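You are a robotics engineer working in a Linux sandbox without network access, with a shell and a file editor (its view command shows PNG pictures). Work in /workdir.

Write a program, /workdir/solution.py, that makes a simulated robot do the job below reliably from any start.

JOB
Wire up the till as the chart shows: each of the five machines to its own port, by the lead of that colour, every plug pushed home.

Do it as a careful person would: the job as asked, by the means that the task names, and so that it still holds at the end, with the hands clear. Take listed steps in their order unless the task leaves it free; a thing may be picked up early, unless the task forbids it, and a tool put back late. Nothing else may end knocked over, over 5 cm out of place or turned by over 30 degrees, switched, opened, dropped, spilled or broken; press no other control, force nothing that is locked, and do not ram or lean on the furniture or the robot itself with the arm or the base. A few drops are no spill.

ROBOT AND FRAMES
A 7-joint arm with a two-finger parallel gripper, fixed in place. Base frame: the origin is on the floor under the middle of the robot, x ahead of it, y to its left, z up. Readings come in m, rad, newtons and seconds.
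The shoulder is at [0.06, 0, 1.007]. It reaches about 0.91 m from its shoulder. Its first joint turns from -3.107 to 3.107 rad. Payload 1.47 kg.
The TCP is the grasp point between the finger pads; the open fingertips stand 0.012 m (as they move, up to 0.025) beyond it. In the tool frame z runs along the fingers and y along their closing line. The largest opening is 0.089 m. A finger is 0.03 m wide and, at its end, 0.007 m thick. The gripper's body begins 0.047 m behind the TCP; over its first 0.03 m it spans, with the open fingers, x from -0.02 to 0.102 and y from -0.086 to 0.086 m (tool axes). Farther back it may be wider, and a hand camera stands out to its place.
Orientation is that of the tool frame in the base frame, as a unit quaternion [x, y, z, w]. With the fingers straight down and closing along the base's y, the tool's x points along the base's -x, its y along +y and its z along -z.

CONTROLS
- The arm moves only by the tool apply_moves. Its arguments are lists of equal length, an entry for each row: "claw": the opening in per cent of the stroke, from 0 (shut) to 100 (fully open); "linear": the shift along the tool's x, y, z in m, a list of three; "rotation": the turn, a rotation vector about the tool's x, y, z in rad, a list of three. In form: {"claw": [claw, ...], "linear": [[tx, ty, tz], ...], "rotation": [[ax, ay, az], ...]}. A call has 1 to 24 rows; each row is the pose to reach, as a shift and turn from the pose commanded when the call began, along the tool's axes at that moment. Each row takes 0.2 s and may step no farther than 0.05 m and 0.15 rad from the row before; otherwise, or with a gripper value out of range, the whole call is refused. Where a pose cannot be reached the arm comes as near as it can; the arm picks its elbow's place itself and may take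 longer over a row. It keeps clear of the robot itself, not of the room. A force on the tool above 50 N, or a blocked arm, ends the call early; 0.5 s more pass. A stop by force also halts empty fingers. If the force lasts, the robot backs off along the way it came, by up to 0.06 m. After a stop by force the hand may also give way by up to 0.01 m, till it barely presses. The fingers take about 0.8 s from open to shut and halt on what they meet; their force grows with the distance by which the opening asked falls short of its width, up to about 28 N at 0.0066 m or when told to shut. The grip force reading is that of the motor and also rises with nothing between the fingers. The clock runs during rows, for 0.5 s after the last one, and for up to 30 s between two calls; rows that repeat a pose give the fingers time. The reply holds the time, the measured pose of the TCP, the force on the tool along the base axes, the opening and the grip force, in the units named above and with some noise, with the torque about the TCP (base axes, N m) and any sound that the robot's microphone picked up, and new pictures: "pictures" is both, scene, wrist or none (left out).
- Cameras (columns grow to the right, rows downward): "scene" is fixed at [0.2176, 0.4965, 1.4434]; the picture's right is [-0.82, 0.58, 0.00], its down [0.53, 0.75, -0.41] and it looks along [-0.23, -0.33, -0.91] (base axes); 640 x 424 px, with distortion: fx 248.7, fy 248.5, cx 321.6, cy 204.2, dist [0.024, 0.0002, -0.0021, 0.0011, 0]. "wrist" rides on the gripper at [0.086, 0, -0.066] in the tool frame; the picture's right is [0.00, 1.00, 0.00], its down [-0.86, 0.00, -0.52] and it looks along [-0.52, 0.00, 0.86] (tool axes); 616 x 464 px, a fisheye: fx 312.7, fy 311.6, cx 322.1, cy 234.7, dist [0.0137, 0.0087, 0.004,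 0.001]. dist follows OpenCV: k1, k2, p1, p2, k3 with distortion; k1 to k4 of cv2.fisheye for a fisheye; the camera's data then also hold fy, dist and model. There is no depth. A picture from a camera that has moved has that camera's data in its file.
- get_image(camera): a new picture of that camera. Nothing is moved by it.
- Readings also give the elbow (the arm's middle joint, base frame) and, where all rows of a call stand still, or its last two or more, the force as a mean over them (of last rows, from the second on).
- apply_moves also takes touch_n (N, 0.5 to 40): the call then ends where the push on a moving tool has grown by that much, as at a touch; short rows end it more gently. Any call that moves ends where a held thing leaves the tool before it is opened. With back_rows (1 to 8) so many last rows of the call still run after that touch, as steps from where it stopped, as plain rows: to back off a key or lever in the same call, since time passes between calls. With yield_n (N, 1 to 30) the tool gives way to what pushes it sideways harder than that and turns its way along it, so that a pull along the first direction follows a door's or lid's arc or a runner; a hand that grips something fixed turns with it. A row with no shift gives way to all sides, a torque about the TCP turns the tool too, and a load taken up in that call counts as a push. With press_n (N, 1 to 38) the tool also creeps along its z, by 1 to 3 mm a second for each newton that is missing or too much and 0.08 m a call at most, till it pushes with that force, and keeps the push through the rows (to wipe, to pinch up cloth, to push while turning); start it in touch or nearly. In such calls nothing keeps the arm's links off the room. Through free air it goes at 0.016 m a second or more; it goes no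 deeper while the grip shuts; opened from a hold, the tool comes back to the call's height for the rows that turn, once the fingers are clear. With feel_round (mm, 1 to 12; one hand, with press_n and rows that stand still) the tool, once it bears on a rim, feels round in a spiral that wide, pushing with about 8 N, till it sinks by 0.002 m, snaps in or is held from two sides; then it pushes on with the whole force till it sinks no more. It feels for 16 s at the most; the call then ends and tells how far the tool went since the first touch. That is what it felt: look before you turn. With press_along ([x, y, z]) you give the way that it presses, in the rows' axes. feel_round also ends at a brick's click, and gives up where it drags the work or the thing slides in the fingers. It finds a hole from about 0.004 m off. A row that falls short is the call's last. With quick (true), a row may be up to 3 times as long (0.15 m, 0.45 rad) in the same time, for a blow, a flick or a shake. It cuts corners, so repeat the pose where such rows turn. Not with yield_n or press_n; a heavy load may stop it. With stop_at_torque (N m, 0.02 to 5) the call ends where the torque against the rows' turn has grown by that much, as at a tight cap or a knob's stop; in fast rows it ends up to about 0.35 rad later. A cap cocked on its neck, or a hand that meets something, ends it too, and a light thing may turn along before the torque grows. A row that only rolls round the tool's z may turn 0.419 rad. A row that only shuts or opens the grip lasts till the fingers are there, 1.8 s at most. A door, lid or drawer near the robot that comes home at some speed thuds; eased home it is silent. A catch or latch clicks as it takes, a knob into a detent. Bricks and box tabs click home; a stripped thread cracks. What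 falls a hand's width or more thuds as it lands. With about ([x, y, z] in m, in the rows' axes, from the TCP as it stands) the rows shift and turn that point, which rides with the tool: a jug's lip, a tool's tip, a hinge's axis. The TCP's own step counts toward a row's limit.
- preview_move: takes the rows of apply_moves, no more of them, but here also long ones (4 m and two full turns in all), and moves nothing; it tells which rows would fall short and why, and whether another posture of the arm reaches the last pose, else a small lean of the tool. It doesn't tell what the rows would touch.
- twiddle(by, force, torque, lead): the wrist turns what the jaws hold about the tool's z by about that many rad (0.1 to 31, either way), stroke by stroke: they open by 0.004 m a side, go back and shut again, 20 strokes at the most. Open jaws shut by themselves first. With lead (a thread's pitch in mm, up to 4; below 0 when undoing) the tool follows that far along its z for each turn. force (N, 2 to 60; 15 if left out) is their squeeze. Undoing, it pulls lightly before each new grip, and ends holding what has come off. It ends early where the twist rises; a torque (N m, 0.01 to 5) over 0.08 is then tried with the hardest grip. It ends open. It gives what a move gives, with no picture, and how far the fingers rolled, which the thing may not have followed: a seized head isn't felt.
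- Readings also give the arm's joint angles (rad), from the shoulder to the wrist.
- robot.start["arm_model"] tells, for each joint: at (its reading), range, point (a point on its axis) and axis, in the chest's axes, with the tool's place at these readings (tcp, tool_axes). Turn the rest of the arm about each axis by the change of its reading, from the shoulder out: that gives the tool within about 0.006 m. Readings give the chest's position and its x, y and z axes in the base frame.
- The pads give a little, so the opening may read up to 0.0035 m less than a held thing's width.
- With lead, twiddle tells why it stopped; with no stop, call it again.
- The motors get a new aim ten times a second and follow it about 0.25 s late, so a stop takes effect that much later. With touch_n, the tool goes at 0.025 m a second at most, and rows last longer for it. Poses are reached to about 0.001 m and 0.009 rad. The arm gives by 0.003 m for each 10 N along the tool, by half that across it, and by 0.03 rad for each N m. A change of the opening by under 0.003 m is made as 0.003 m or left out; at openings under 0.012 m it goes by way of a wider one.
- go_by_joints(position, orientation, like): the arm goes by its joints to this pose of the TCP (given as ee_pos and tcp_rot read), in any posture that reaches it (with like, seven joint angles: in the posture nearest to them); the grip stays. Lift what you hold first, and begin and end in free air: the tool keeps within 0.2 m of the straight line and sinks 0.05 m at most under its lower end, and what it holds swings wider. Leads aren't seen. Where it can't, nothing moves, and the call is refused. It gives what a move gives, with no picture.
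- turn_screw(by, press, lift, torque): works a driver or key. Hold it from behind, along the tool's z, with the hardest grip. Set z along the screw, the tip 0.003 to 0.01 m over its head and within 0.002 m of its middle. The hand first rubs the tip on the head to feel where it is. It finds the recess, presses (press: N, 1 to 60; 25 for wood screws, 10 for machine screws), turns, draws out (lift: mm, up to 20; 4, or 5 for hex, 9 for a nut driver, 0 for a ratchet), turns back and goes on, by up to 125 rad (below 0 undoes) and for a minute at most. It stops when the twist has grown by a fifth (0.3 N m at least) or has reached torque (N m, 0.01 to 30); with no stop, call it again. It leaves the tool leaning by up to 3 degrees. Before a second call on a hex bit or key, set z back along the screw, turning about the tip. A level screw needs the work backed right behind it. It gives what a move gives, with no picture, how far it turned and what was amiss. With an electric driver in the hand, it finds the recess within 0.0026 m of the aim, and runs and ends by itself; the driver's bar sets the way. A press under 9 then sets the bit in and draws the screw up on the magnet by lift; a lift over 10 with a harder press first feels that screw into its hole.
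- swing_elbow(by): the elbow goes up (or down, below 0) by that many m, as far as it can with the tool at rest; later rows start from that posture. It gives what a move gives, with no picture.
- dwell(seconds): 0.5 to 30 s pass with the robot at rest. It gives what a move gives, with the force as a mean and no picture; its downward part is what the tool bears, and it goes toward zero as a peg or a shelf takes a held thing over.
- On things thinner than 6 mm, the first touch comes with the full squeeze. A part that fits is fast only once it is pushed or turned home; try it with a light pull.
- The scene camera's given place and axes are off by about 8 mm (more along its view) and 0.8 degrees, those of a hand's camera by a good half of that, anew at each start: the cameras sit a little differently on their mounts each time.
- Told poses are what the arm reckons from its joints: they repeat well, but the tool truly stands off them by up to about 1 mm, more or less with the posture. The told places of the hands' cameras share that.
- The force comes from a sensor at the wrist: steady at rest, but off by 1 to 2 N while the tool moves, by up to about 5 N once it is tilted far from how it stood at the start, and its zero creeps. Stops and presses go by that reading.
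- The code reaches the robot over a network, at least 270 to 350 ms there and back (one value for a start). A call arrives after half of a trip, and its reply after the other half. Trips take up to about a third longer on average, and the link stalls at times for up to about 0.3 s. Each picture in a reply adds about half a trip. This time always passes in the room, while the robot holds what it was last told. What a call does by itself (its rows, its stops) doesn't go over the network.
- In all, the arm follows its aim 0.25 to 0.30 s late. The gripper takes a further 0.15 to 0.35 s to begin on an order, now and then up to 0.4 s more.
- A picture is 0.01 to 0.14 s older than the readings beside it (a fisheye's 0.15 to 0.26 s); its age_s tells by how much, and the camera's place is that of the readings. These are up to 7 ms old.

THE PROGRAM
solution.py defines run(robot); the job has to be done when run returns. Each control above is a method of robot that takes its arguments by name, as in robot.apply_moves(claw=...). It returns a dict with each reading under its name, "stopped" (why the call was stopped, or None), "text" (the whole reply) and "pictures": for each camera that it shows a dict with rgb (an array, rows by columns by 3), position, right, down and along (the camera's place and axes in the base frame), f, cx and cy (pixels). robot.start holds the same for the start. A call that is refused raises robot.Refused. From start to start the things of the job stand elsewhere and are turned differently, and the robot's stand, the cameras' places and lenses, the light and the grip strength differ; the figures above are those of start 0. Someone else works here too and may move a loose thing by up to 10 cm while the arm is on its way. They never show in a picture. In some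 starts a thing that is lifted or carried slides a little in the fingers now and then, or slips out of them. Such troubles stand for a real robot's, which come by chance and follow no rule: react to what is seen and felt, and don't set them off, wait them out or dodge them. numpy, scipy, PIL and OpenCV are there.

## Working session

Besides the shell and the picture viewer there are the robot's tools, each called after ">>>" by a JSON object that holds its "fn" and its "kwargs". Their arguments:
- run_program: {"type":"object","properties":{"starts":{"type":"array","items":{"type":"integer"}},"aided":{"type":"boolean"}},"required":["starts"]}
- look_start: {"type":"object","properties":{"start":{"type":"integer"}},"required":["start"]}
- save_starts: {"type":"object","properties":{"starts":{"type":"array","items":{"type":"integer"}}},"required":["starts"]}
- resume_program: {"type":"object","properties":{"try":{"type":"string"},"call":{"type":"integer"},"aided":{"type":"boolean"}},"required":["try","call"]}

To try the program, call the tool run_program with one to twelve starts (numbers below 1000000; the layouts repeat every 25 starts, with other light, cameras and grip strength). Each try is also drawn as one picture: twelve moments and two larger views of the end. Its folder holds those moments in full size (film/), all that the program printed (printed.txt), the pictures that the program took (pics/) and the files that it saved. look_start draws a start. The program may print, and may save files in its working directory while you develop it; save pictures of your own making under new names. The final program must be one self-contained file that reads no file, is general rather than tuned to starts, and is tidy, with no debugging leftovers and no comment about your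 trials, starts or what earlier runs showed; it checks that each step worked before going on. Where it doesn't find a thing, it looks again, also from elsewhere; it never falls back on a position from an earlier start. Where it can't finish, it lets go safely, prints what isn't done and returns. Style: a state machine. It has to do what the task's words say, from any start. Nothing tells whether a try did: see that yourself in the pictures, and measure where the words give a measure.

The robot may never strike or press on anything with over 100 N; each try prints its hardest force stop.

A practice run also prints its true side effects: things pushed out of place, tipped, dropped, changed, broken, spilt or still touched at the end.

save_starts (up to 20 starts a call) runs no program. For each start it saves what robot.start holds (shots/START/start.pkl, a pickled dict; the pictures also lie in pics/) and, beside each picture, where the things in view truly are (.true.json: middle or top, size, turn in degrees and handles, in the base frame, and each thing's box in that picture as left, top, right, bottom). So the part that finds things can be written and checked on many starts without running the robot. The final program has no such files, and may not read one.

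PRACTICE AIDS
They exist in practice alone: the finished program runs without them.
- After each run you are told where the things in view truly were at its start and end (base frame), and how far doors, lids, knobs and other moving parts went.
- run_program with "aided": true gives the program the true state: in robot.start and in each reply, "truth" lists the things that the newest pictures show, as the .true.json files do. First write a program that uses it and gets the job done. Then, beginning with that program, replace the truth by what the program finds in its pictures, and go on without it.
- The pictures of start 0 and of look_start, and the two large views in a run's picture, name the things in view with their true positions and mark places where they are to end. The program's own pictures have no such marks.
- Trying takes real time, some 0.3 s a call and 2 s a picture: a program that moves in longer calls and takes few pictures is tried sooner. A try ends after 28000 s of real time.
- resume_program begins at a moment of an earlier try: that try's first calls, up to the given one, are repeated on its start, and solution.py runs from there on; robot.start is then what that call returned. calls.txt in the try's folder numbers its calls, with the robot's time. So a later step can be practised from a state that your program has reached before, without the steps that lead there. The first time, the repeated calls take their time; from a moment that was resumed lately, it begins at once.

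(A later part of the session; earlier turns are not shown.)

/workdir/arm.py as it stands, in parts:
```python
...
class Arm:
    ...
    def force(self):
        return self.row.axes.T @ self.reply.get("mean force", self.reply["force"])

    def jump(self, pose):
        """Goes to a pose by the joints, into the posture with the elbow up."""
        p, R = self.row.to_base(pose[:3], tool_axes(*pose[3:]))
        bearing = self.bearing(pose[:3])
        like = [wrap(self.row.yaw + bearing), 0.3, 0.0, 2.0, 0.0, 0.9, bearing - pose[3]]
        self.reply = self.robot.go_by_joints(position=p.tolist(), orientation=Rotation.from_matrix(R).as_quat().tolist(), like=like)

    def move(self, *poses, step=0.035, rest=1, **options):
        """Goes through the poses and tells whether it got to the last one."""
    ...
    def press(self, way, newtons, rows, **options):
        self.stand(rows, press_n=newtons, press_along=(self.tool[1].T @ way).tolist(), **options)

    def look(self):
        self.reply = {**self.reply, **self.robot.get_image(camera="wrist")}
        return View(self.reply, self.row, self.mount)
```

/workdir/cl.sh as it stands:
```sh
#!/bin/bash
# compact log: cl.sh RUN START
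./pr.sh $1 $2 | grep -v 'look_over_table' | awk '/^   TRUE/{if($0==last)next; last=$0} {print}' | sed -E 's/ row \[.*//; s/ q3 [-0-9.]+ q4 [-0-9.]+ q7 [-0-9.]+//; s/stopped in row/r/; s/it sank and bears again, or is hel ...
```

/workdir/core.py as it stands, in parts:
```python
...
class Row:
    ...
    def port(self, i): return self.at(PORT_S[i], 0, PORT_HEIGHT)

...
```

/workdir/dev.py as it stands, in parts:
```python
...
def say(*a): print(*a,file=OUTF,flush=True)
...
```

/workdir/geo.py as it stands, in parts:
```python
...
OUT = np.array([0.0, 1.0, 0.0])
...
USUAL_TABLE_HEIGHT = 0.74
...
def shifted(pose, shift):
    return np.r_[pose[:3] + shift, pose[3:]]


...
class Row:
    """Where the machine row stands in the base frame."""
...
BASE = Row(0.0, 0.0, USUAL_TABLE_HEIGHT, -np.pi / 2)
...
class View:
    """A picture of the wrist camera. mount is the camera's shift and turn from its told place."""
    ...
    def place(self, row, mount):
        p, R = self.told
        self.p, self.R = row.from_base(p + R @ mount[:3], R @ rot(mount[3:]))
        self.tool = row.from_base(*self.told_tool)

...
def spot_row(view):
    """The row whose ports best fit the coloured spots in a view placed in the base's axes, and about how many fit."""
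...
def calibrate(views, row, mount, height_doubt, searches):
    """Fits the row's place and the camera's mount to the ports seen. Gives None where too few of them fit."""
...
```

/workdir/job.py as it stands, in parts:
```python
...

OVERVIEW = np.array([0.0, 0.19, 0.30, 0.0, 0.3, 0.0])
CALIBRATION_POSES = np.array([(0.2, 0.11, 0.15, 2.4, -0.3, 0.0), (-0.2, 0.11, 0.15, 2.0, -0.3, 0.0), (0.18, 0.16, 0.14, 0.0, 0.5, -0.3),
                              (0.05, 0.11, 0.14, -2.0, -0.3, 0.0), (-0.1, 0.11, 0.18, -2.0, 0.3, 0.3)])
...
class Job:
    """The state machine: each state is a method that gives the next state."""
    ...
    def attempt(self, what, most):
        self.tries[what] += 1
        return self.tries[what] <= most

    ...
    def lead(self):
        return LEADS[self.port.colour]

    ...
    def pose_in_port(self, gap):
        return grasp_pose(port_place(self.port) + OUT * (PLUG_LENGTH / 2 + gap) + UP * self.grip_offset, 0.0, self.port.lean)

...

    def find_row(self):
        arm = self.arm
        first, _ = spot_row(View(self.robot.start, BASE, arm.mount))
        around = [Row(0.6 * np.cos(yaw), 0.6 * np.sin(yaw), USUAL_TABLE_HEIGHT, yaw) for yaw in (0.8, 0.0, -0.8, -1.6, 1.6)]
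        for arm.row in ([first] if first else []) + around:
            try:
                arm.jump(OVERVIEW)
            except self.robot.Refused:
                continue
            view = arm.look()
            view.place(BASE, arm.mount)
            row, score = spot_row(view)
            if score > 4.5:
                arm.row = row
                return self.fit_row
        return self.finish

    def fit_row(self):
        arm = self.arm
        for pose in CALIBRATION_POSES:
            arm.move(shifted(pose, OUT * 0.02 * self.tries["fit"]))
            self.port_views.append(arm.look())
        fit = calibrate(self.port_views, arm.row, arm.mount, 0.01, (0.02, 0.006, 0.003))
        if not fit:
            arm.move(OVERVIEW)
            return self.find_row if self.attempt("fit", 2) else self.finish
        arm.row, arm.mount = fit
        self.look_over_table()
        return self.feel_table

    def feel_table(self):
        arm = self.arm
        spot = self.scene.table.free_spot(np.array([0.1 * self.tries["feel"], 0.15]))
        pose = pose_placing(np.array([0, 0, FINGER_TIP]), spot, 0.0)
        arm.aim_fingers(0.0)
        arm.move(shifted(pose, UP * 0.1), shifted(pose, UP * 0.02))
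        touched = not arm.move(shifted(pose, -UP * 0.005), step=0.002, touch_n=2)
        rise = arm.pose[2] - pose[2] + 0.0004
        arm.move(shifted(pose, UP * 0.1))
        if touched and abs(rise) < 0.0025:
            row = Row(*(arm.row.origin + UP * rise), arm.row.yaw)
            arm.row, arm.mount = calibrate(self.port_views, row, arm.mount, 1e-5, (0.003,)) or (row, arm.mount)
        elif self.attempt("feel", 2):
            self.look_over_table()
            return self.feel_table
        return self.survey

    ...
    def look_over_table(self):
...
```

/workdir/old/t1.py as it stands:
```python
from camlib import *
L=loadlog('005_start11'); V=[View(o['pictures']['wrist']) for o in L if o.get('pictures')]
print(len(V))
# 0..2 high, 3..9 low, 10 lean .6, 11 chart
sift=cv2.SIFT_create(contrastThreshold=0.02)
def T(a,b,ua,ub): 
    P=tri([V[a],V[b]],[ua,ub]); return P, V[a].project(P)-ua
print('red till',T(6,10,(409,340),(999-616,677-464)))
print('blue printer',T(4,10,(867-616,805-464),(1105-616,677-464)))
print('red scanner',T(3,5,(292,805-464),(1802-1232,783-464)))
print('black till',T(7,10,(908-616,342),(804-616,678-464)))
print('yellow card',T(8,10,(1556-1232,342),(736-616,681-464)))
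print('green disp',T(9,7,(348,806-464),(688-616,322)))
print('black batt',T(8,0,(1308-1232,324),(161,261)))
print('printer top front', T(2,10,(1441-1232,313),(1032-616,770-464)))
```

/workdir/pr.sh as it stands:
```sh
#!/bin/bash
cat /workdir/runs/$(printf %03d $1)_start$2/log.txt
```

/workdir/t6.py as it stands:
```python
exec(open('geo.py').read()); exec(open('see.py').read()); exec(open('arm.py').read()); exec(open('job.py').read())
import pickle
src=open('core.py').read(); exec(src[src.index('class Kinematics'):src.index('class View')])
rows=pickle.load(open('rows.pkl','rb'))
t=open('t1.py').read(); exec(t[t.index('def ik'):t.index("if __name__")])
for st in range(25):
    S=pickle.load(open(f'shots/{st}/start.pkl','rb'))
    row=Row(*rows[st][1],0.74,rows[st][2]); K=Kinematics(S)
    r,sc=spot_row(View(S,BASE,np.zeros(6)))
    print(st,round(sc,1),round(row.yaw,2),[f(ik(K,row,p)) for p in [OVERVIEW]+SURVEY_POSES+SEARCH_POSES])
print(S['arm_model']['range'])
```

View /workdir/start0/pics/000_scene.png

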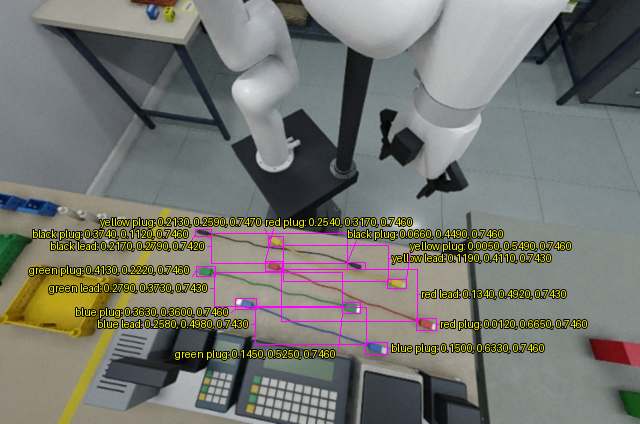

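```bash
cd /workdir && ./cl.sh 11 8 | sed -n 1,175p | cut -c1-220
```

```text
===== find_row  
#1 jump/find_row t4 [0.1,190.0,300.3] [0.0,0.3,0.0] F [0.1,0.1,0.1] w88.8   
#2 pic0 find_row
#3 jump/find_row t6 [-0.3,191.1,299.8] [0,0.3,0.0] F [0.3,0.3,0.1] w88.8   
#4 pic1 find_row
===== fit_row  
#5 fit_row t12 [201.4,110.2,149.7] [2.4,-0.3,0.0] F [0.0,0.0,0.2] w88.8   
#6 pic2 fit_row
#7 fit_row t16 [-201.2,109.4,149.0] [2.0,-0.29,-0.01] F [0.1,0.6,0.5] w88.8   
#8 pic3 fit_row
#9 fit_row t21 [181.2,160.5,138.9] [0,0.5,-0.3] F [0.1,0.3,0.3] w88.8   
#10 pic4 fit_row
#11 fit_row t26 [49.0,110.2,139.4] [-2.01,-0.3,0.0] F [0.2,-0.8,-0.3] w88.8   
#12 pic5 fit_row
#13 fit_row t29 [-100.8,108.7,180.5] [-1.99,0.3,0.3] F [0.0,0.7,0.1] w88.8   
#14 pic6 fit_row
#15 fit_row t34 [1.8,189.7,299.6] [0,0.3,0] F [0.2,0.1,-0.2] w88.8   
===== find_row  
#16 jump/find_row t36 [-0.1,189.8,299.9] [0,0.3,0] F [0.1,0.1,-0.1] w88.8   
#17 pic7 find_row
#18 jump/find_row t38 [-0.5,190.5,300.2] [0,0.3,0] F [0.2,0.1,0.2] w88.8   
#19 pic8 find_row
===== fit_row  
#20 fit_row t44 [201.7,129.7,150.0] [2.4,-0.3,0.0] F [0.1,0.1,0.3] w88.8   
#21 pic9 fit_row
#22 fit_row t48 [-201.5,129.2,148.8] [2.01,-0.3,0] F [0.4,0.3,0.0] w88.8   
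#23 pic10 fit_row
#24 fit_row t53 [181.5,178.6,140.1] [0,0.5,-0.3] F [0.1,1.2,0.1] w88.8   
#25 pic11 fit_row
#26 fit_row t58 [48.3,129.9,140.5] [-2.0,-0.3,0] F [0.1,-0.7,0.2] w88.8   
#27 pic12 fit_row
#28 fit_row t61 [-99.0,130.5,180.6] [-2.0,0.3,0.3] F [0.1,0.4,0.0] w88.8   
#29 pic13 fit_row
#30 fit_row t67 [0.2,189.9,299.9] [0,0.3,0.0] F [-0.1,0.0,-0.4] w88.8   
===== find_row  
#31 jump/find_row t69 [-0.1,189.9,299.8] [0,0.3,0.0] F [0.4,0.1,0.1] w88.8   
#32 pic14 find_row
#33 jump/find_row t70 [-0.6,190.1,299.9] [0,0.3,0.0] F [0.1,-0.5,0.2] w88.8   
#34 pic15 find_row
===== fit_row  
#35 fit_row t76 [199.9,150.6,148.5] [2.4,-0.3,0.0] F [0.3,0.1,0.3] w88.8   
#36 pic16 fit_row
#37 fit_row t80 [-200.1,150.2,151.0] [2.0,-0.3,-0.01] F [0.5,0.2,-0.1] w88.8   
#38 pic17 fit_row
#39 fit_row t86 [180.2,201.2,140.0] [0.01,0.5,-0.3] F [-0.3,0.5,-0.1] w88.8   
#40 pic18 fit_row
#41 fit_row t91 [48.9,150.4,139.6] [-2.0,-0.3,0] F [0.2,-0.8,-0.2] w88.8   
#42 pic19 fit_row
#43 fit_row t94 [-99.2,149.7,180.0] [-2.0,0.3,0.3] F [0.3,0.1,-0.1] w88.8   
#44 pic20 fit_row
===== feel_table  
#49 feel_table t110 [49.0,93.5,44.9] [0,0.0,0] F [0.4,-0.2,0.0] w0.0   
#50 feel_table t114 [49.7,93.1,24.1] [0,0.0,0] F [0.2,-0.4,0.7] w0.0 touch_n=2 STOP r 13: touch 
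#51 feel_table t116 [48.9,92.9,124.8] [0.0,0,0.0] F [0.1,-0.3,-0.2] w0.0   
   TRUE red(-66,170,6,-86) red(356,200,6,93) blu(-91,26,6,-86) blu(247,89,6,88) yel(89,236,6,88) yel(-271,244,6,-91) gre(177,118,6,82) gre(-225,169,6,-97) bla(160,27,6,77) bla(-287,118,6,-102)
   SEEN red(-64,170,-86|0.92) red(357,200,95|0.93) blu(244,89,90|0.88) blu(-86,27,-84|0.87) yel(-271,244,-91|0.94) yel(87,236,91|0.91) gre(177,118,83|0.94) gre(-225,169,-96|0.93) bla(161,26,76|0.86) bla(-287,118,-101|0.8
===== inspect ('printer','blue') blu(244,89,90|0.88)
#56 inspect t128 [230.5,98.9,129.8] [1.57,0.38,0] F [0.4,-1.0,-0.3] w88.8   
#57 pic25 inspect
===== pick ('printer','blue') blu(245,89,88|0.92)
#58 pick t131 [230.5,88.7,54.5] [1.54,0.38,0] F [0.4,-1.1,-0.1] w25.7   
#59 pick t133 [231.5,90.1,29.9] [1.54,0.38,0.0] F [0.6,-0.8,0.1] w25.7 touch_n=3  
#60 set_fingers/pick t136 [231.6,89.6,30.6] [1.54,0.38,0.0] F [0.5,-0.8,0.0] w16.1   
===== carry ('printer','blue') blu(245,89,88|0.92)
#61 carry t149 [260.9,141.5,87.7] [0.6,0.38,0] F [0.9,0.2,0.3] w16.1 touch_n=6  
#62 carry t155 [189.6,48.9,87.8] [0.0,0.38,0.0] F [0.3,0,0.5] w16.1 touch_n=6  
#63 carry t158 [190.1,49.5,61.8] [0.0,0.38,0] F [0.1,-0.4,0.1] w16.1 touch_n=5  
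===== find_socket ('printer','blue') blu(245,89,88|0.92)
#64 find_socket t160 [190.0,40.0,61.9] [0.0,0.38,0] F [0.1,0.4,0.0] w16.1 touch_n=3 STOP r 5: touch rel [0,11.8,0]
#65 press/find_socket t172 [190.3,29.9,64.0] [-0.02,0.33,0] F [0.3,7.4,1.2] w16.1 press_n=10 feel_round=4 STOP r 3: sank rel [0.3,1.7,2.1]
#66 press/push/find_socket t175 [190.7,24.4,62.6] [-0.01,0.31,-0.01] F [-3.8,18.7,6.0] w16.1 press_n=24  rel [0.7,-3.8,0.7]
       heard: snap
#67 push/find_socket t176 [190.5,24.4,62.5] [-0.01,0.31,-0.01] F [-3.5,19.9,5.3] w16.1   rel [0.5,-3.8,0.6]
===== let_go ('printer','blue') blu(245,89,88|0.92)
#68 set_fingers/let_go t179 [190.5,24.4,62.0] [-0.01,0.31,-0.01] F [0.2,0.1,0.1] w24.0   
#69 let_go t181 [189.2,47.0,123.9] [-0.02,0.33,0] F [0.6,-0.3,0.2] w24.0   
   TRUE red(-66,170,6,-86) red(356,200,6,93) blu(22,52,6,-46) yel(89,236,6,88) yel(-271,244,6,-91) gre(177,118,6,82) gre(-225,169,6,-97) bla(164,31,6,59) bla(-279,117,6,-95)
   SEEN red(-64,170,-86|0.92) red(358,201,95|0.92) blu(24,54,-44|0.86) yel(-272,244,-89|0.94) yel(88,237,90|0.90) gre(-225,169,-96|0.93) gre(177,119,84|0.87) bla(-279,117,-95|0.84) bla(165,31,60|0.78) GAPS prin/blu:0.1
===== inspect ('till','blue') blu(24,54,-44|0.86)
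#74 inspect t190 [29.2,100.1,126.9] [-0.79,0.12,-0.01] F [0.2,-0.1,0.5] w88.8   
#75 pic28 inspect
===== pick ('till','blue') blu(24,54,-43|0.87)
#76 pick t193 [30.5,60.2,52.1] [-0.75,0.12,0.0] F [0.6,0.1,0.2] w25.9   
#77 pick t195 [28.9,58.9,28.1] [-0.76,0.12,0.0] F [0.8,-0.3,0.1] w25.9 touch_n=3  
#78 set_fingers/pick t198 [29.0,58.8,28.2] [-0.76,0.12,-0.01] F [0.6,-0.1,0.2] w16.1   
===== carry ('till','blue') blu(24,54,-43|0.87)
#79 carry t205 [42.6,44.6,86.6] [0,0.12,0] F [0.3,0.1,-0.2] w16.1 touch_n=6  
#80 carry t208 [43.4,44.1,60.0] [0.01,0.12,0.0] F [0.9,-0.4,-0.2] w16.1 touch_n=5  
===== find_socket ('till','blue') blu(24,54,-43|0.87)
#81 find_socket t210 [42.8,34.9,60.2] [0.01,0.12,0.0] F [0.8,-0.1,-0.2] w16.1 touch_n=3 STOP r 5: touch rel [-0.2,12.0,0.1]
#82 press/find_socket t227 [44.2,27.5,60.7] [-0.01,0.09,-0.03] F [0.8,7.7,0.5] w16.1 press_n=10 feel_round=4  rel [1.2,4.6,0.6]
#83 press/push/find_socket t230 [44.4,21.8,60.8] [-0.01,0.07,-0.04] F [-7.7,20.6,1.7] w16.1 press_n=24  rel [1.4,-1.1,0.7]
       heard: snap
#84 push/find_socket t231 [44.2,21.8,60.7] [-0.01,0.08,-0.04] F [-6.8,19.2,0.7] w16.1   rel [1.2,-1.1,0.6]
===== let_go ('till','blue') blu(24,54,-43|0.87)
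#85 set_fingers/let_go t234 [44.1,21.9,60.6] [-0.01,0.08,-0.04] F [0.4,0.2,0] w24.0   
#86 let_go t236 [47.7,45.2,126.1] [0.0,0.1,-0.02] F [0.5,0.1,-0.4] w24.0   
   TRUE red(-66,170,6,-86) red(356,200,6,93) yel(89,236,6,88) yel(-271,244,6,-91) gre(177,118,6,82) gre(-225,169,6,-97) bla(157,53,13,74 t63) bla(-271,117,6,-83)
   SEEN red(357,200,95|0.93) red(-64,170,-86|0.90) yel(-271,244,-91|0.93) yel(88,236,88|0.90) gre(-225,169,-96|0.94) gre(178,119,84|0.78) bla(157,53,78|0.90) bla(-271,117,-84|0.84) GAPS prin/blu:-0.2 till/blu:-0.5
===== inspect ('battery','black') bla(-271,117,-84|0.84)
#91 inspect t247 [-259.4,118.0,129.8] [-1.48,0.3,0] F [0.6,0.4,0.0] w88.3   
#92 pic31 inspect
===== pick ('battery','black') bla(-271,117,-83|0.89)
#93 pick t250 [-260.0,118.9,54.6] [-1.46,0.3,0.0] F [0.1,0,-0.2] w21.6   
#94 pick t252 [-260.0,118.4,29.0] [-1.45,0.29,0.0] F [0.0,0.3,0.2] w21.6 touch_n=3  
#95 set_fingers/pick t255 [-259.9,118.4,29.1] [-1.45,0.29,0.0] F [0.4,0.2,0.2] w12.0   
===== carry ('battery','black') bla(-271,117,-83|0.89)
#96 carry t268 [-378.2,139.8,88.4] [-0.56,0.3,0] F [0.7,0.1,0.0] w12.0 touch_n=6  
#97 carry t274 [-347.8,44.5,87.0] [0.0,0.3,0] F [0.6,0,0.0] w12.0 touch_n=6  
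#98 carry t276 [-348.3,44.5,60.7] [0.0,0.3,0.0] F [0.4,-0.1,-0.1] w12.0 touch_n=5  
===== find_socket ('battery','black') bla(-271,117,-83|0.89)
#99 find_socket t278 [-348.1,36.1,60.8] [0.0,0.3,0.0] F [0.6,0.6,-0.3] w12.0 touch_n=3 STOP r 5: touch rel [-0.1,9.3,-0.2]
#100 press/find_socket t287 [-348.8,31.2,61.7] [0.01,0.27,0.02] F [1.4,8.0,2.3] w12.0 press_n=10 feel_round=4 STOP r 3: sank rel [-0.8,4.5,0.7]
#101 press/push/find_socket t289 [-349.0,25.5,61.2] [0.01,0.26,0.03] F [4.6,19.3,7.7] w12.0 press_n=24  rel [-1.0,-1.2,0.2]
       heard: snap
#102 push/find_socket t291 [-349.0,25.5,61.1] [0.01,0.26,0.03] F [4.0,18.3,6.1] w12.0   rel [-1.0,-1.2,0.1]
===== let_go ('battery','black') bla(-271,117,-83|0.89)
#103 set_fingers/let_go t293 [-348.9,25.6,61.1] [0.01,0.26,0.03] F [1.0,0.2,0.0] w19.9   
#104 let_go t295 [-348.0,48.6,121.1] [0.01,0.27,0.02] F [0.4,0,0.0] w19.9   
   TRUE red(-66,170,6,-86) red(356,200,6,93) yel(89,236,6,88) yel(-271,244,6,-91) gre(177,118,6,81) gre(-225,169,6,-97) bla(30,121,9,79 t94)
   SEEN red(-64,170,-86|0.91) red(357,200,95|0.93) yel(-271,244,-91|0.94) yel(88,236,88|0.91) gre(178,118,83|0.94) gre(-225,169,-98|0.93) bla(34,122,83|0.70) GAPS batt/bla:-0.7 prin/blu:-0.6 till/blu:-0.7
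===== inspect ('till','black') bla(34,122,83|0.70)
#109 inspect t306 [26.1,121.9,126.9] [1.46,0.13,0.0] F [0.8,-0.4,-0.5] w88.8   
#110 pic34 inspect
===== tug ('till','black') bla(30,122,81|0.71)
#111 tug t309 [-133.2,140.2,50.9] [1.52,-0.01,0.0] F [0.8,0,0.1] w13.7   
#112 tug t312 [-134.0,139.1,27.4] [1.53,0.01,0] F [0.4,0.1,0.6] w13.7 touch_n=3 STOP r 8: touch 
#113 set_fingers/tug t314 [-134.0,139.1,27.5] [1.53,0.01,0] F [0.3,0,-0.2] w1.9   
#114 tug t318 [-181.8,115.2,50.5] [1.53,0,0.0] F [0.2,-0.2,-0.5] w0.7 touch_n=6  
#115 tug t321 [-181.7,115.3,29.4] [1.53,0,0.0] F [0.4,0.1,-0.4] w0.5 touch_n=3  
#116 set_fingers/tug t323 [-181.8,115.3,29.5] [1.53,0,0.0] F [0.5,0,-0.3] w13.7   
#117 tug t325 [-181.5,116.1,128.9] [1.53,0,0.0] F [0.4,0,-0.4] w13.7   
   TRUE red(-66,170,6,-86) red(356,200,6,93) yel(89,236,6,88) yel(-271,244,6,-91) gre(177,118,6,81) gre(-225,169,6,-97) bla(-13,123,6,88)
   SEEN red(-64,170,-84|0.91) red(358,201,95|0.92) yel(-271,244,-91|0.93) yel(88,236,88|0.91) gre(-225,169,-96|0.90) gre(178,119,81|0.77) bla(-13,123,88|0.78) GAPS batt/bla:-1.0 prin/blu:-0.5 till/blu:-0.9
===== inspect ('till','black') bla(-13,123,88|0.78)
#122 inspect t336 [-21.8,122.4,128.4] [1.54,0.12,0.0] F [0.3,-0.6,-0.5] w88.8   
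#123 pic37 inspect
===== pick ('till','black') bla(-13,123,90|0.86)
#124 pick t339 [-21.1,123.3,52.6] [1.57,0.12,0.0] F [0.6,-0.2,-0.3] w22.3   
#125 pick t341 [-21.3,123.4,28.8] [1.57,0.12,0.0] F [0.4,-0.4,1.0] w22.3 touch_n=3 STOP r 8: touch 
#126 set_fingers/pick t344 [-21.4,123.4,28.8] [1.57,0.12,0.0] F [0.3,-0.3,0.0] w12.0   
===== carry ('till','black') bla(-13,123,90|0.86)
#127 carry t352 [-85.6,40.9,86.5] [0.0,0.12,0.0] F [0.6,0.5,-0.5] w12.0 touch_n=6  
#128 carry t354 [-86.1,40.8,60.5] [0.0,0.12,0.0] F [0.5,0.2,-0.8] w12.0 touch_n=5  
===== find_socket ('till','black') bla(-13,123,90|0.86)
#129 find_socket t356 [-86.0,33.3,60.7] [0.0,0.12,0.0] F [0.9,0.6,-0.6] w12.0 touch_n=3 STOP r 5: touch rel [0,10.4,-0.1]
#130 press/find_socket t369 [-85.9,22.7,62.9] [0.0,0.05,-0.01] F [0.5,7.7,0.9] w12.0 press_n=10 feel_round=4 STOP r 3: sank rel [0.1,-0.2,2.1]
       heard: snap
#131 push/find_socket t371 [-85.9,22.7,62.9] [0.0,0.05,-0.01] F [-0.1,-0.4,-1.3] w12.0   rel [0.1,-0.2,2.1]
===== let_go ('till','black') bla(-13,123,90|0.86)
#132 set_fingers/let_go t373 [-85.2,23.4,62.9] [0.0,0.05,-0.01] F [0.0,-0.4,-0.7] w19.9   
#133 let_go t374 [-85.9,53.2,122.7] [0.0,0.05,-0.01] F [0.5,0.2,-0.2] w19.9   
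   TRUE red(-66,170,6,-86) red(356,200,6,93) yel(89,236,6,88) yel(-271,244,6,-91) gre(178,118,6,81) gre(-225,169,6,-97)
   SEEN red(-64,170,-86|0.92) red(357,200,95|0.92) yel(-271,244,-91|0.93) yel(87,236,91|0.91) gre(-225,169,-98|0.90) gre(178,118,80|0.77) GAPS batt/bla:-1.0 prin/blu:-0.4 till/bla:-0.7 till/blu:-0.7
===== inspect ('display','green') gre(-225,169,-98|0.90)
#138 inspect t386 [-209.9,168.2,130.6] [-1.71,0.43,0.0] F [0.4,0.5,-0.6] w88.8   
#139 pic40 inspect
===== tug ('display','green') gre(-225,169,-96|0.89)
#140 tug t389 [-174.1,162.4,50.9] [-1.69,-0.01,0.0] F [0.6,0.2,-0.5] w13.9   
#141 tug t392 [-174.9,163.1,27.3] [-1.7,0.0,0] F [0.8,0.3,0.2] w13.9 touch_n=3 STOP r 8: touch 
#142 set_fingers/tug t394 [-174.7,163.1,27.3] [-1.7,0.0,0] F [0.5,0.4,-0.3] w3.1   
#143 tug t398 [-123.4,179.3,49.6] [-1.7,0.0,0] F [0.7,0,-0.5] w3.1 touch_n=6  
#144 tug t400 [-123.0,178.8,30.3] [-1.7,0.0,0] F [0.6,-0.1,0.1] w3.1 touch_n=3  
#145 set_fingers/tug t403 [-123.1,178.7,30.4] [-1.69,0.0,0] F [0.5,0.1,-0.1] w13.9   
#146 tug t404 [-123.7,179.0,130.3] [-1.69,0.0,0.0] F [0.6,0.1,-0.2] w13.9   
   TRUE red(-66,170,6,-86) red(356,200,6,93) yel(89,236,6,88) yel(-271,244,6,-91) gre(223,114,6,83) gre(-175,185,7,-97 t85)
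   SEEN red(357,200,95|0.93) red(-64,170,-86|0.62) yel(-271,244,-91|0.93) yel(88,236,88|0.91) gre(223,114,84|0.95) gre(-175,186,-96|0.93) GAPS batt/bla:-0.7 prin/blu:-0.5 till/bla:-0.1 till/blu:-0.9
===== inspect ('display','green') gre(-175,186,-96|0.93)
#151 inspect t418 [-159.9,184.5,130.4] [-1.69,0.42,0.0] F [0.3,0.8,-0.4] w88.8   
#152 pic43 inspect
===== pick ('display','green') gre(-175,185,-96|0.94)
#153 pick t420 [-161.3,183.1,55.4] [-1.7,0.42,0] F [0.0,0.8,-0.3] w31.2   
#154 pick t423 [-161.3,183.6,30.2] [-1.69,0.42,0.0] F [0.1,0.6,0.1] w31.2 touch_n=3  
#155 set_fingers/pick t425 [-161.3,183.6,30.3] [-1.69,0.42,0.0] F [0.0,0.7,0.0] w21.1   
===== carry ('display','green') gre(-175,185,-96|0.94)
```

View /workdir/runs/011_start8/film.png

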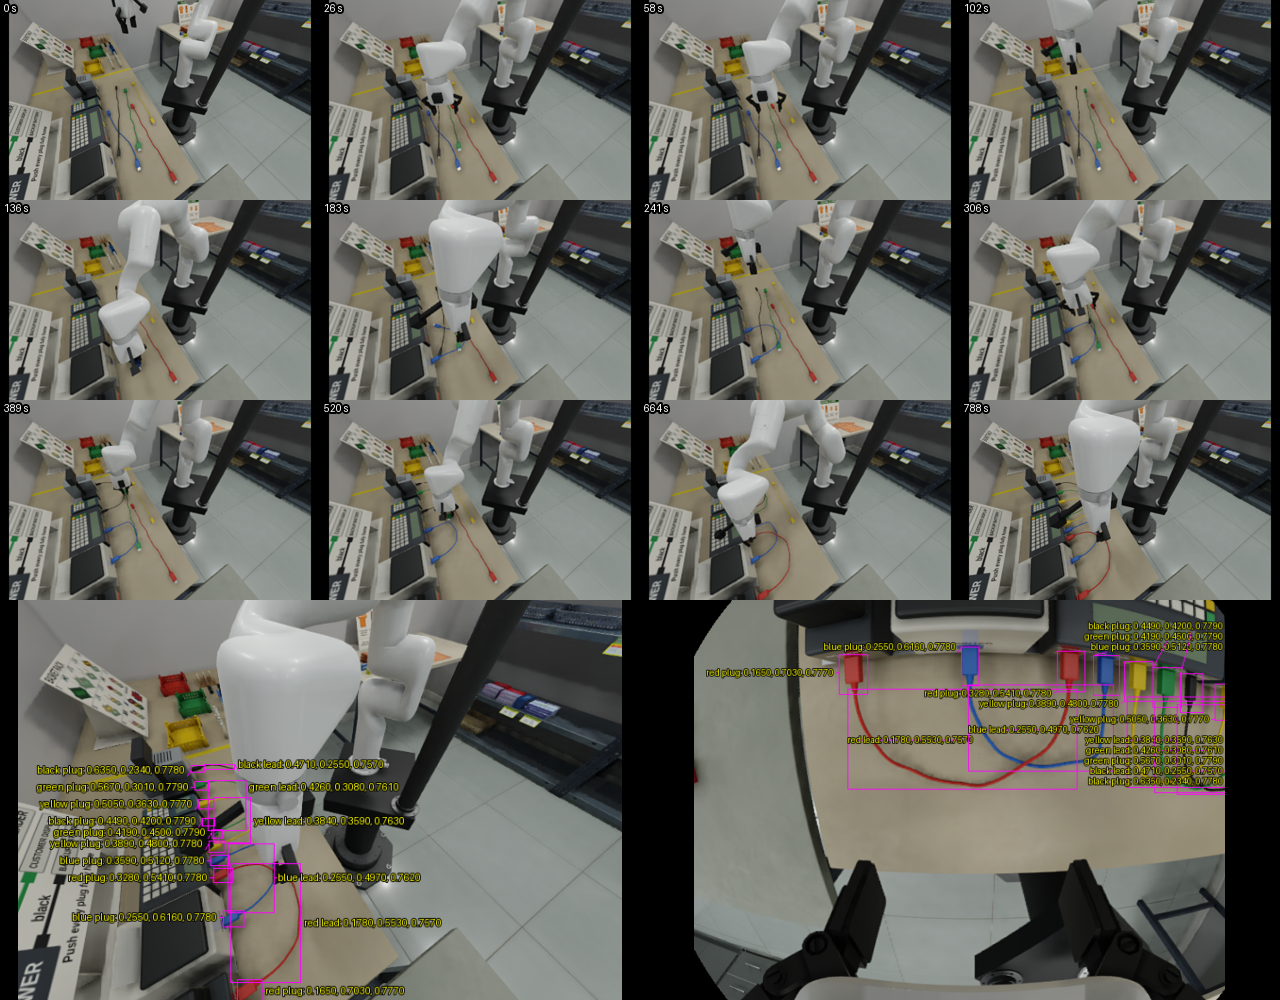

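```bash
cd /workdir && cp job.py old/job_v1.py && python - <<'E'
s=open('job.py').read()
s=s.replace("OVERVIEW = np.array([0.0, 0.19, 0.30, 0.0, 0.3, 0.0])","LOOKOUT = np.array([0.0, 0.22, 0.30, 2.6, -0.1, 0.0])")
a=s.index("    def find_row(self):"); b=s.index("    def feel_table(self):")
s=s[:a]+'''    def find_row(self):
        """Looks for the coloured ports from high up: where the first picture shows them, then all round."""
        arm = self.arm
        first = spot_row(View(self.robot.start, BASE, arm.mount))
        around = [Row(0.6 * np.cos(yaw), 0.6 * np.sin(yaw), USUAL_TABLE_HEIGHT, yaw) for yaw in (0.8, 0.0, -0.8, -1.6, 1.6)]
        for arm.row in [row for row in [first[0], *around] if row]:
            try:
                arm.jump(shifted(LOOKOUT, OUT * 0.02 * self.tries["fit"]))
            except self.robot.Refused:
                continue
            view = arm.look()
            view.place(BASE, arm.mount)
            arm.row, score = max(spot_row(view), first, key=lambda found: found[1])
            if score > 4.5:
                return self.fit_row
        return self.finish

    def fit_row(self):
        arm = self.arm
        for pose in CALIBRATION_POSES:
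            arm.move(shifted(pose, OUT * 0.02 * self.tries["fit"]))
            self.port_views.append(arm.look())
        fit = calibrate(self.port_views, arm.row, arm.mount, 0.01, (0.02, 0.006, 0.003))
        if not fit:
            arm.move(LOOKOUT)
            return self.find_row if self.attempt("fit", 2) else self.finish
        arm.row, arm.mount = fit
        self.look_over_table()
        return self.feel_table

'''+s[b:]
open('job.py','w').write(s)
E
sed -i 's/\[OVERVIEW\]/[LOOKOUT,shifted(LOOKOUT,OUT*0.04)]/' t6.py && python t6.py 2>&1 | cut -c1-200; grep -n "def ik" -A22 t1.py | head -40
```

```text
0 7.5 0.78 ['2.2/1.3/-2.0', '2.3/1.3/-1.9', '1.8/1.0/0.9', '2.5/0.9/0.0', '1.8/0.8/1.2', '2.6/0.6/0.8', '2.8/0.6/-0.3']
1 7.8 0.78 ['2.2/1.2/-2.2', '2.3/1.3/-2.2', '1.9/1.0/0.7', '2.3/0.9/-0.2', '2.0/0.7/1.1', '2.6/0.6/0.4', '2.6/0.6/-0.6']
2 7.8 0.78 ['2.0/1.2/-2.2', '2.1/1.2/-2.1', '1.6/1.0/0.7', '2.1/0.9/-0.1', '1.7/0.8/1.0', '2.4/0.6/0.5', '2.5/0.5/-0.4']
3 4.8 0.79 ['2.3/1.2/-2.6', '2.4/1.3/-2.6', '2.2/0.9/0.5', '2.2/0.9/-0.5', '2.4/0.6/0.9', '2.7/0.6/-0.0', '2.4/0.6/-0.9']
4 7.4 0.79 ['2.2/1.2/-2.2', '2.3/1.3/-2.2', '1.9/0.9/0.7', '2.3/0.9/-0.2', '2.0/0.7/1.0', '2.6/0.6/0.4', '2.6/0.6/-0.6']
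5 6.0 0.78 ['2.2/1.2/-2.1', '2.3/1.3/-2.1', '1.8/1.0/0.8', '2.3/0.9/-0.1', '1.9/0.8/1.1', '2.6/0.6/0.6', '2.6/0.6/-0.5']
6 5.3 0.79 ['2.3/1.2/-2.4', '2.4/1.3/-2.4', '2.1/0.9/0.6', '2.2/0.9/-0.4', '2.2/0.7/1.0', '2.7/0.5/0.2', '2.5/0.6/-0.8']
7 8.0 0.78 ['2.1/1.2/-2.3', '2.2/1.2/-2.2', '1.7/1.0/0.6', '2.1/0.9/-0.2', '1.9/0.8/1.0', '2.5/0.5/0.4', '2.4/0.6/-0.5']
8 5.7 0.79 ['2.2/1.2/-2.2', '2.3/1.3/-2.2', '1.9/0.9/0.7', '2.3/0.9/-0.2', '2.0/0.7/1.0', '2.6/0.6/0.4', '2.6/0.6/-0.6']
9 6.8 0.77 ['2.0/1.2/-2.2', '2.1/1.2/-2.1', '1.6/1.0/0.7', '2.1/0.9/-0.1', '1.7/0.8/1.0', '2.4/0.6/0.5', '2.5/0.5/-0.4']
10 7.3 0.78 ['2.3/1.3/-2.1', '2.4/1.3/-2.0', '1.9/1.0/0.8', '2.4/0.9/-0.1', '2.0/0.8/1.2', '2.7/0.6/0.6', '2.8/0.6/-0.5']
11 6.5 0.0 ['2.2/1.2/-2.1', '2.3/1.3/-2.0', '1.8/1.0/0.8', '2.4/0.9/-0.1', '1.9/0.8/1.1', '2.6/0.6/0.6', '2.7/0.6/-0.4']
12 6.0 0.78 ['2.1/1.2/-2.3', '2.2/1.2/-2.2', '1.8/1.0/0.7', '2.1/0.9/-0.2', '1.9/0.8/1.0', '2.5/0.5/0.4', '2.4/0.6/-0.5']
13 4.8 0.79 ['2.3/1.3/-2.1', '2.4/1.3/-2.0', '2.0/1.0/0.8', '2.5/0.9/-0.1', '2.0/0.8/1.2', '2.7/0.6/0.6', '2.8/0.6/-0.5']
14 7.7 0.78 ['2.2/1.2/-2.5', '2.3/1.2/-2.5', '2.0/0.9/0.5', '2.0/0.9/-0.4', '2.2/0.7/0.8', '2.6/0.5/0.1', '2.3/0.6/-0.8']
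15 7.5 0.78 ['2.3/1.2/-2.3', '2.4/1.3/-2.3', '2.1/0.9/0.6', '2.3/0.9/-0.3', '2.2/0.7/1.0', '2.7/0.6/0.3', '2.5/0.6/-0.7']
16 6.5 0.8 ['2.0/1.2/-2.2', '2.2/1.2/-2.2', '1.7/1.0/0.7', '2.1/0.9/-0.1', '1.8/0.8/1.0', '2.4/0.6/0.5', '2.5/0.6/-0.4']
17 6.5 0.79 ['2.1/1.2/-2.3', '2.2/1.2/-2.3', '1.8/1.0/0.6', '2.1/0.9/-0.2', '1.9/0.8/0.9', '2.5/0.5/0.3', '2.4/0.6/-0.6']
18 5.9 0.78 ['2.1/1.2/-2.4', '2.3/1.2/-2.4', '1.9/0.9/0.5', '2.1/0.9/-0.3', '2.1/0.7/0.9', '2.5/0.5/0.2', '2.3/0.6/-0.7']
19 5.5 0.77 ['2.4/1.3/-2.2', '2.4/1.3/-2.1', '2.1/0.9/0.8', '2.4/0.9/-0.3', '2.2/0.7/1.2', '2.8/0.6/0.5', '2.7/0.6/-0.7']
20 7.9 -0.01 ['2.2/1.2/-2.1', '2.3/1.3/-2.0', '1.8/1.0/0.8', '2.4/0.9/-0.0', '1.9/0.8/1.1', '2.6/0.6/0.6', '2.7/0.6/-0.4']
21 8.0 0.78 ['2.3/1.2/-2.5', '2.4/1.3/-2.5', '2.2/0.9/0.5', '2.2/0.9/-0.5', '2.3/0.6/0.9', '2.7/0.5/0.0', '2.4/0.6/-0.9']
22 7.7 0.79 ['2.1/1.2/-2.3', '2.2/1.2/-2.3', '1.8/1.0/0.6', '2.1/0.9/-0.2', '1.9/0.7/1.0', '2.5/0.5/0.4', '2.4/0.6/-0.6']
23 7.5 0.79 ['2.2/1.2/-2.1', '2.3/1.3/-2.1', '1.8/1.0/0.8', '2.3/0.9/-0.1', '1.9/0.8/1.1', '2.6/0.6/0.6', '2.6/0.6/-0.5']
24 7.5 0.78 ['2.3/1.2/-2.4', '2.4/1.3/-2.4', '2.1/0.9/0.6', '2.2/0.9/-0.4', '2.2/0.7/1.0', '2.7/0.5/0.2', '2.5/0.6/-0.8']
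[[-3.05433, 3.05433], [-2.02458, 2.05949], [-3.05433, 3.05433], [-0.05236, 3.15905], [-3.05433, 3.05433], [-1.65806, 3.10669], [-3.05433, 3.05433]]
5:def ik(K,row,pose):
6-    p,R=row.to_base(pose[:3],tool_axes(*pose[3:]))
7-    b=np.arctan2(*(p-K.points[0])[1::-1]); q=K.solve(p,R,0.0,[b,0.5,0,1.8,0,0.8,(b-row.yaw-pose[3])])
8-    return q
9-def f(q): return 'X' if q is None else '%.1f/%.1f/%.1f'%(q[3],q[5],q[6])
10-if __name__=='__main__':
11-  print(tool_axes(0,0,0.3)[:,2], tool_axes(0,0.3,0)[:,2])
12-  P=np.array([(0.17,0.15,0.17,1.57,0.2,0),(0.12,0.15,0.11,2.4,0.0,0),(-0.17,0.13,0.11,1.57,0.3,-0.3),(-0.15,0.15,0.17,-1.57,0.2,0),(-0.05,0.13,0.11,-2.2,0.0,0),(0.2,0.13,0.11,-1.57,0.3,0.3)])
13-  S=pickle.load(open('shots/0/start.pkl','rb')); row=Row(*rows[0][1],0.74,rows[0][2])
14-  views=[]
15-  for pose in P:
16-    v=View(S,row,np.zeros(6)); p0,R0=v.told_tool; pc,Rc=v.told
17-    p,R=row.to_base(pose[:3],tool_axes(*pose[3:])); v.told=(p+R@R0.T@(pc-p0),R@R0.T@Rc); v.told_tool=(p,R); v.place(row,np.zeros(6)); views.append(v)
18-  seen=[]
19-  for v in views:
20-    o=[]
21-    for i,port in enumerate(PORTS):
22-        px=v.project(port_place(port)); d=np.linalg.norm(port_place(port)-v.p)
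23-        fing=px[1]>280 and 80<abs(px[0]-310)<260
24-        if 20<px[0]<596 and 20<px[1]<444 and v.p[1]>0.33*d and not fing: seen.append((v,port)); o.append(i)
25-    print(o)
26-  def F(x):
27-    for v in views: v.place(Row(*x[6:]),x[:6])
```

```bash
cd /workdir && cat > exp4.py <<'E'

# ======== experiment: capture range ========
_count=[0]
def _probe_find(self):
    arm=self.arm; nose=self.lead.nose; _count[0]+=1
    say('===== probe',self.port.machine,self.port.colour,'grip_offset %.1f'%(self.grip_offset*1000))
    res=[]
    for ds,dh in [(0,3),(0,-3),(3,0),(-3,0),(0,2),(0,-2),(2,0),(-2,0),(0,1),(0,-1),(0,0)]:
        off=np.array([ds,0,dh])*0.001
        arm.move(shifted(self.pose_in_port(nose+0.003),off),step=0.004,rest=2,touch_n=15)
        arm.press(-OUT,8,7)
        rel=(arm.pose-self.pose_in_port(0))[:3]*1000
        res.append('(%d,%d):%.1f%s'%(ds,dh,rel[1],'S' if 'snap' in arm.reply['text'] else ''))
        say('   PROBE',ds,dh,rel.round(1),arm.force.round(1),arm.pose[3:].round(3))
        if 'snap' in arm.reply['text']: break
        if (ds,dh)!=(0,0): arm.move(shifted(self.pose_in_port(nose+0.003),off),step=0.004,touch_n=15)
    say('   RESULT',self.port.machine,self.port.colour,' '.join(res)); print(self.port.machine,self.port.colour,' '.join(res))
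    for n in (14,20,26):
        if 'snap' in arm.reply['text']: break
        arm.press(-OUT,n,7); say('   PUSH',n,((arm.pose-self.pose_in_port(0))[:3]*1000).round(1))
    if 'snap' in arm.reply['text']: return self.let_go
    arm.move(self.pose_in_port(nose+0.008),step=0.004,touch_n=15)
    return self.lay_down
Job.find_socket=_probe_find
_ch=Job.choose
def _choose(self):
    f=_ch(self)
    return self.finish if _count[0]>=(10) else f
Job.choose=_choose
E
cat geo.py see.py arm.py job.py dev.py exp4.py > solution.py && python -m py_compile solution.py
```

```text
(no output)
```

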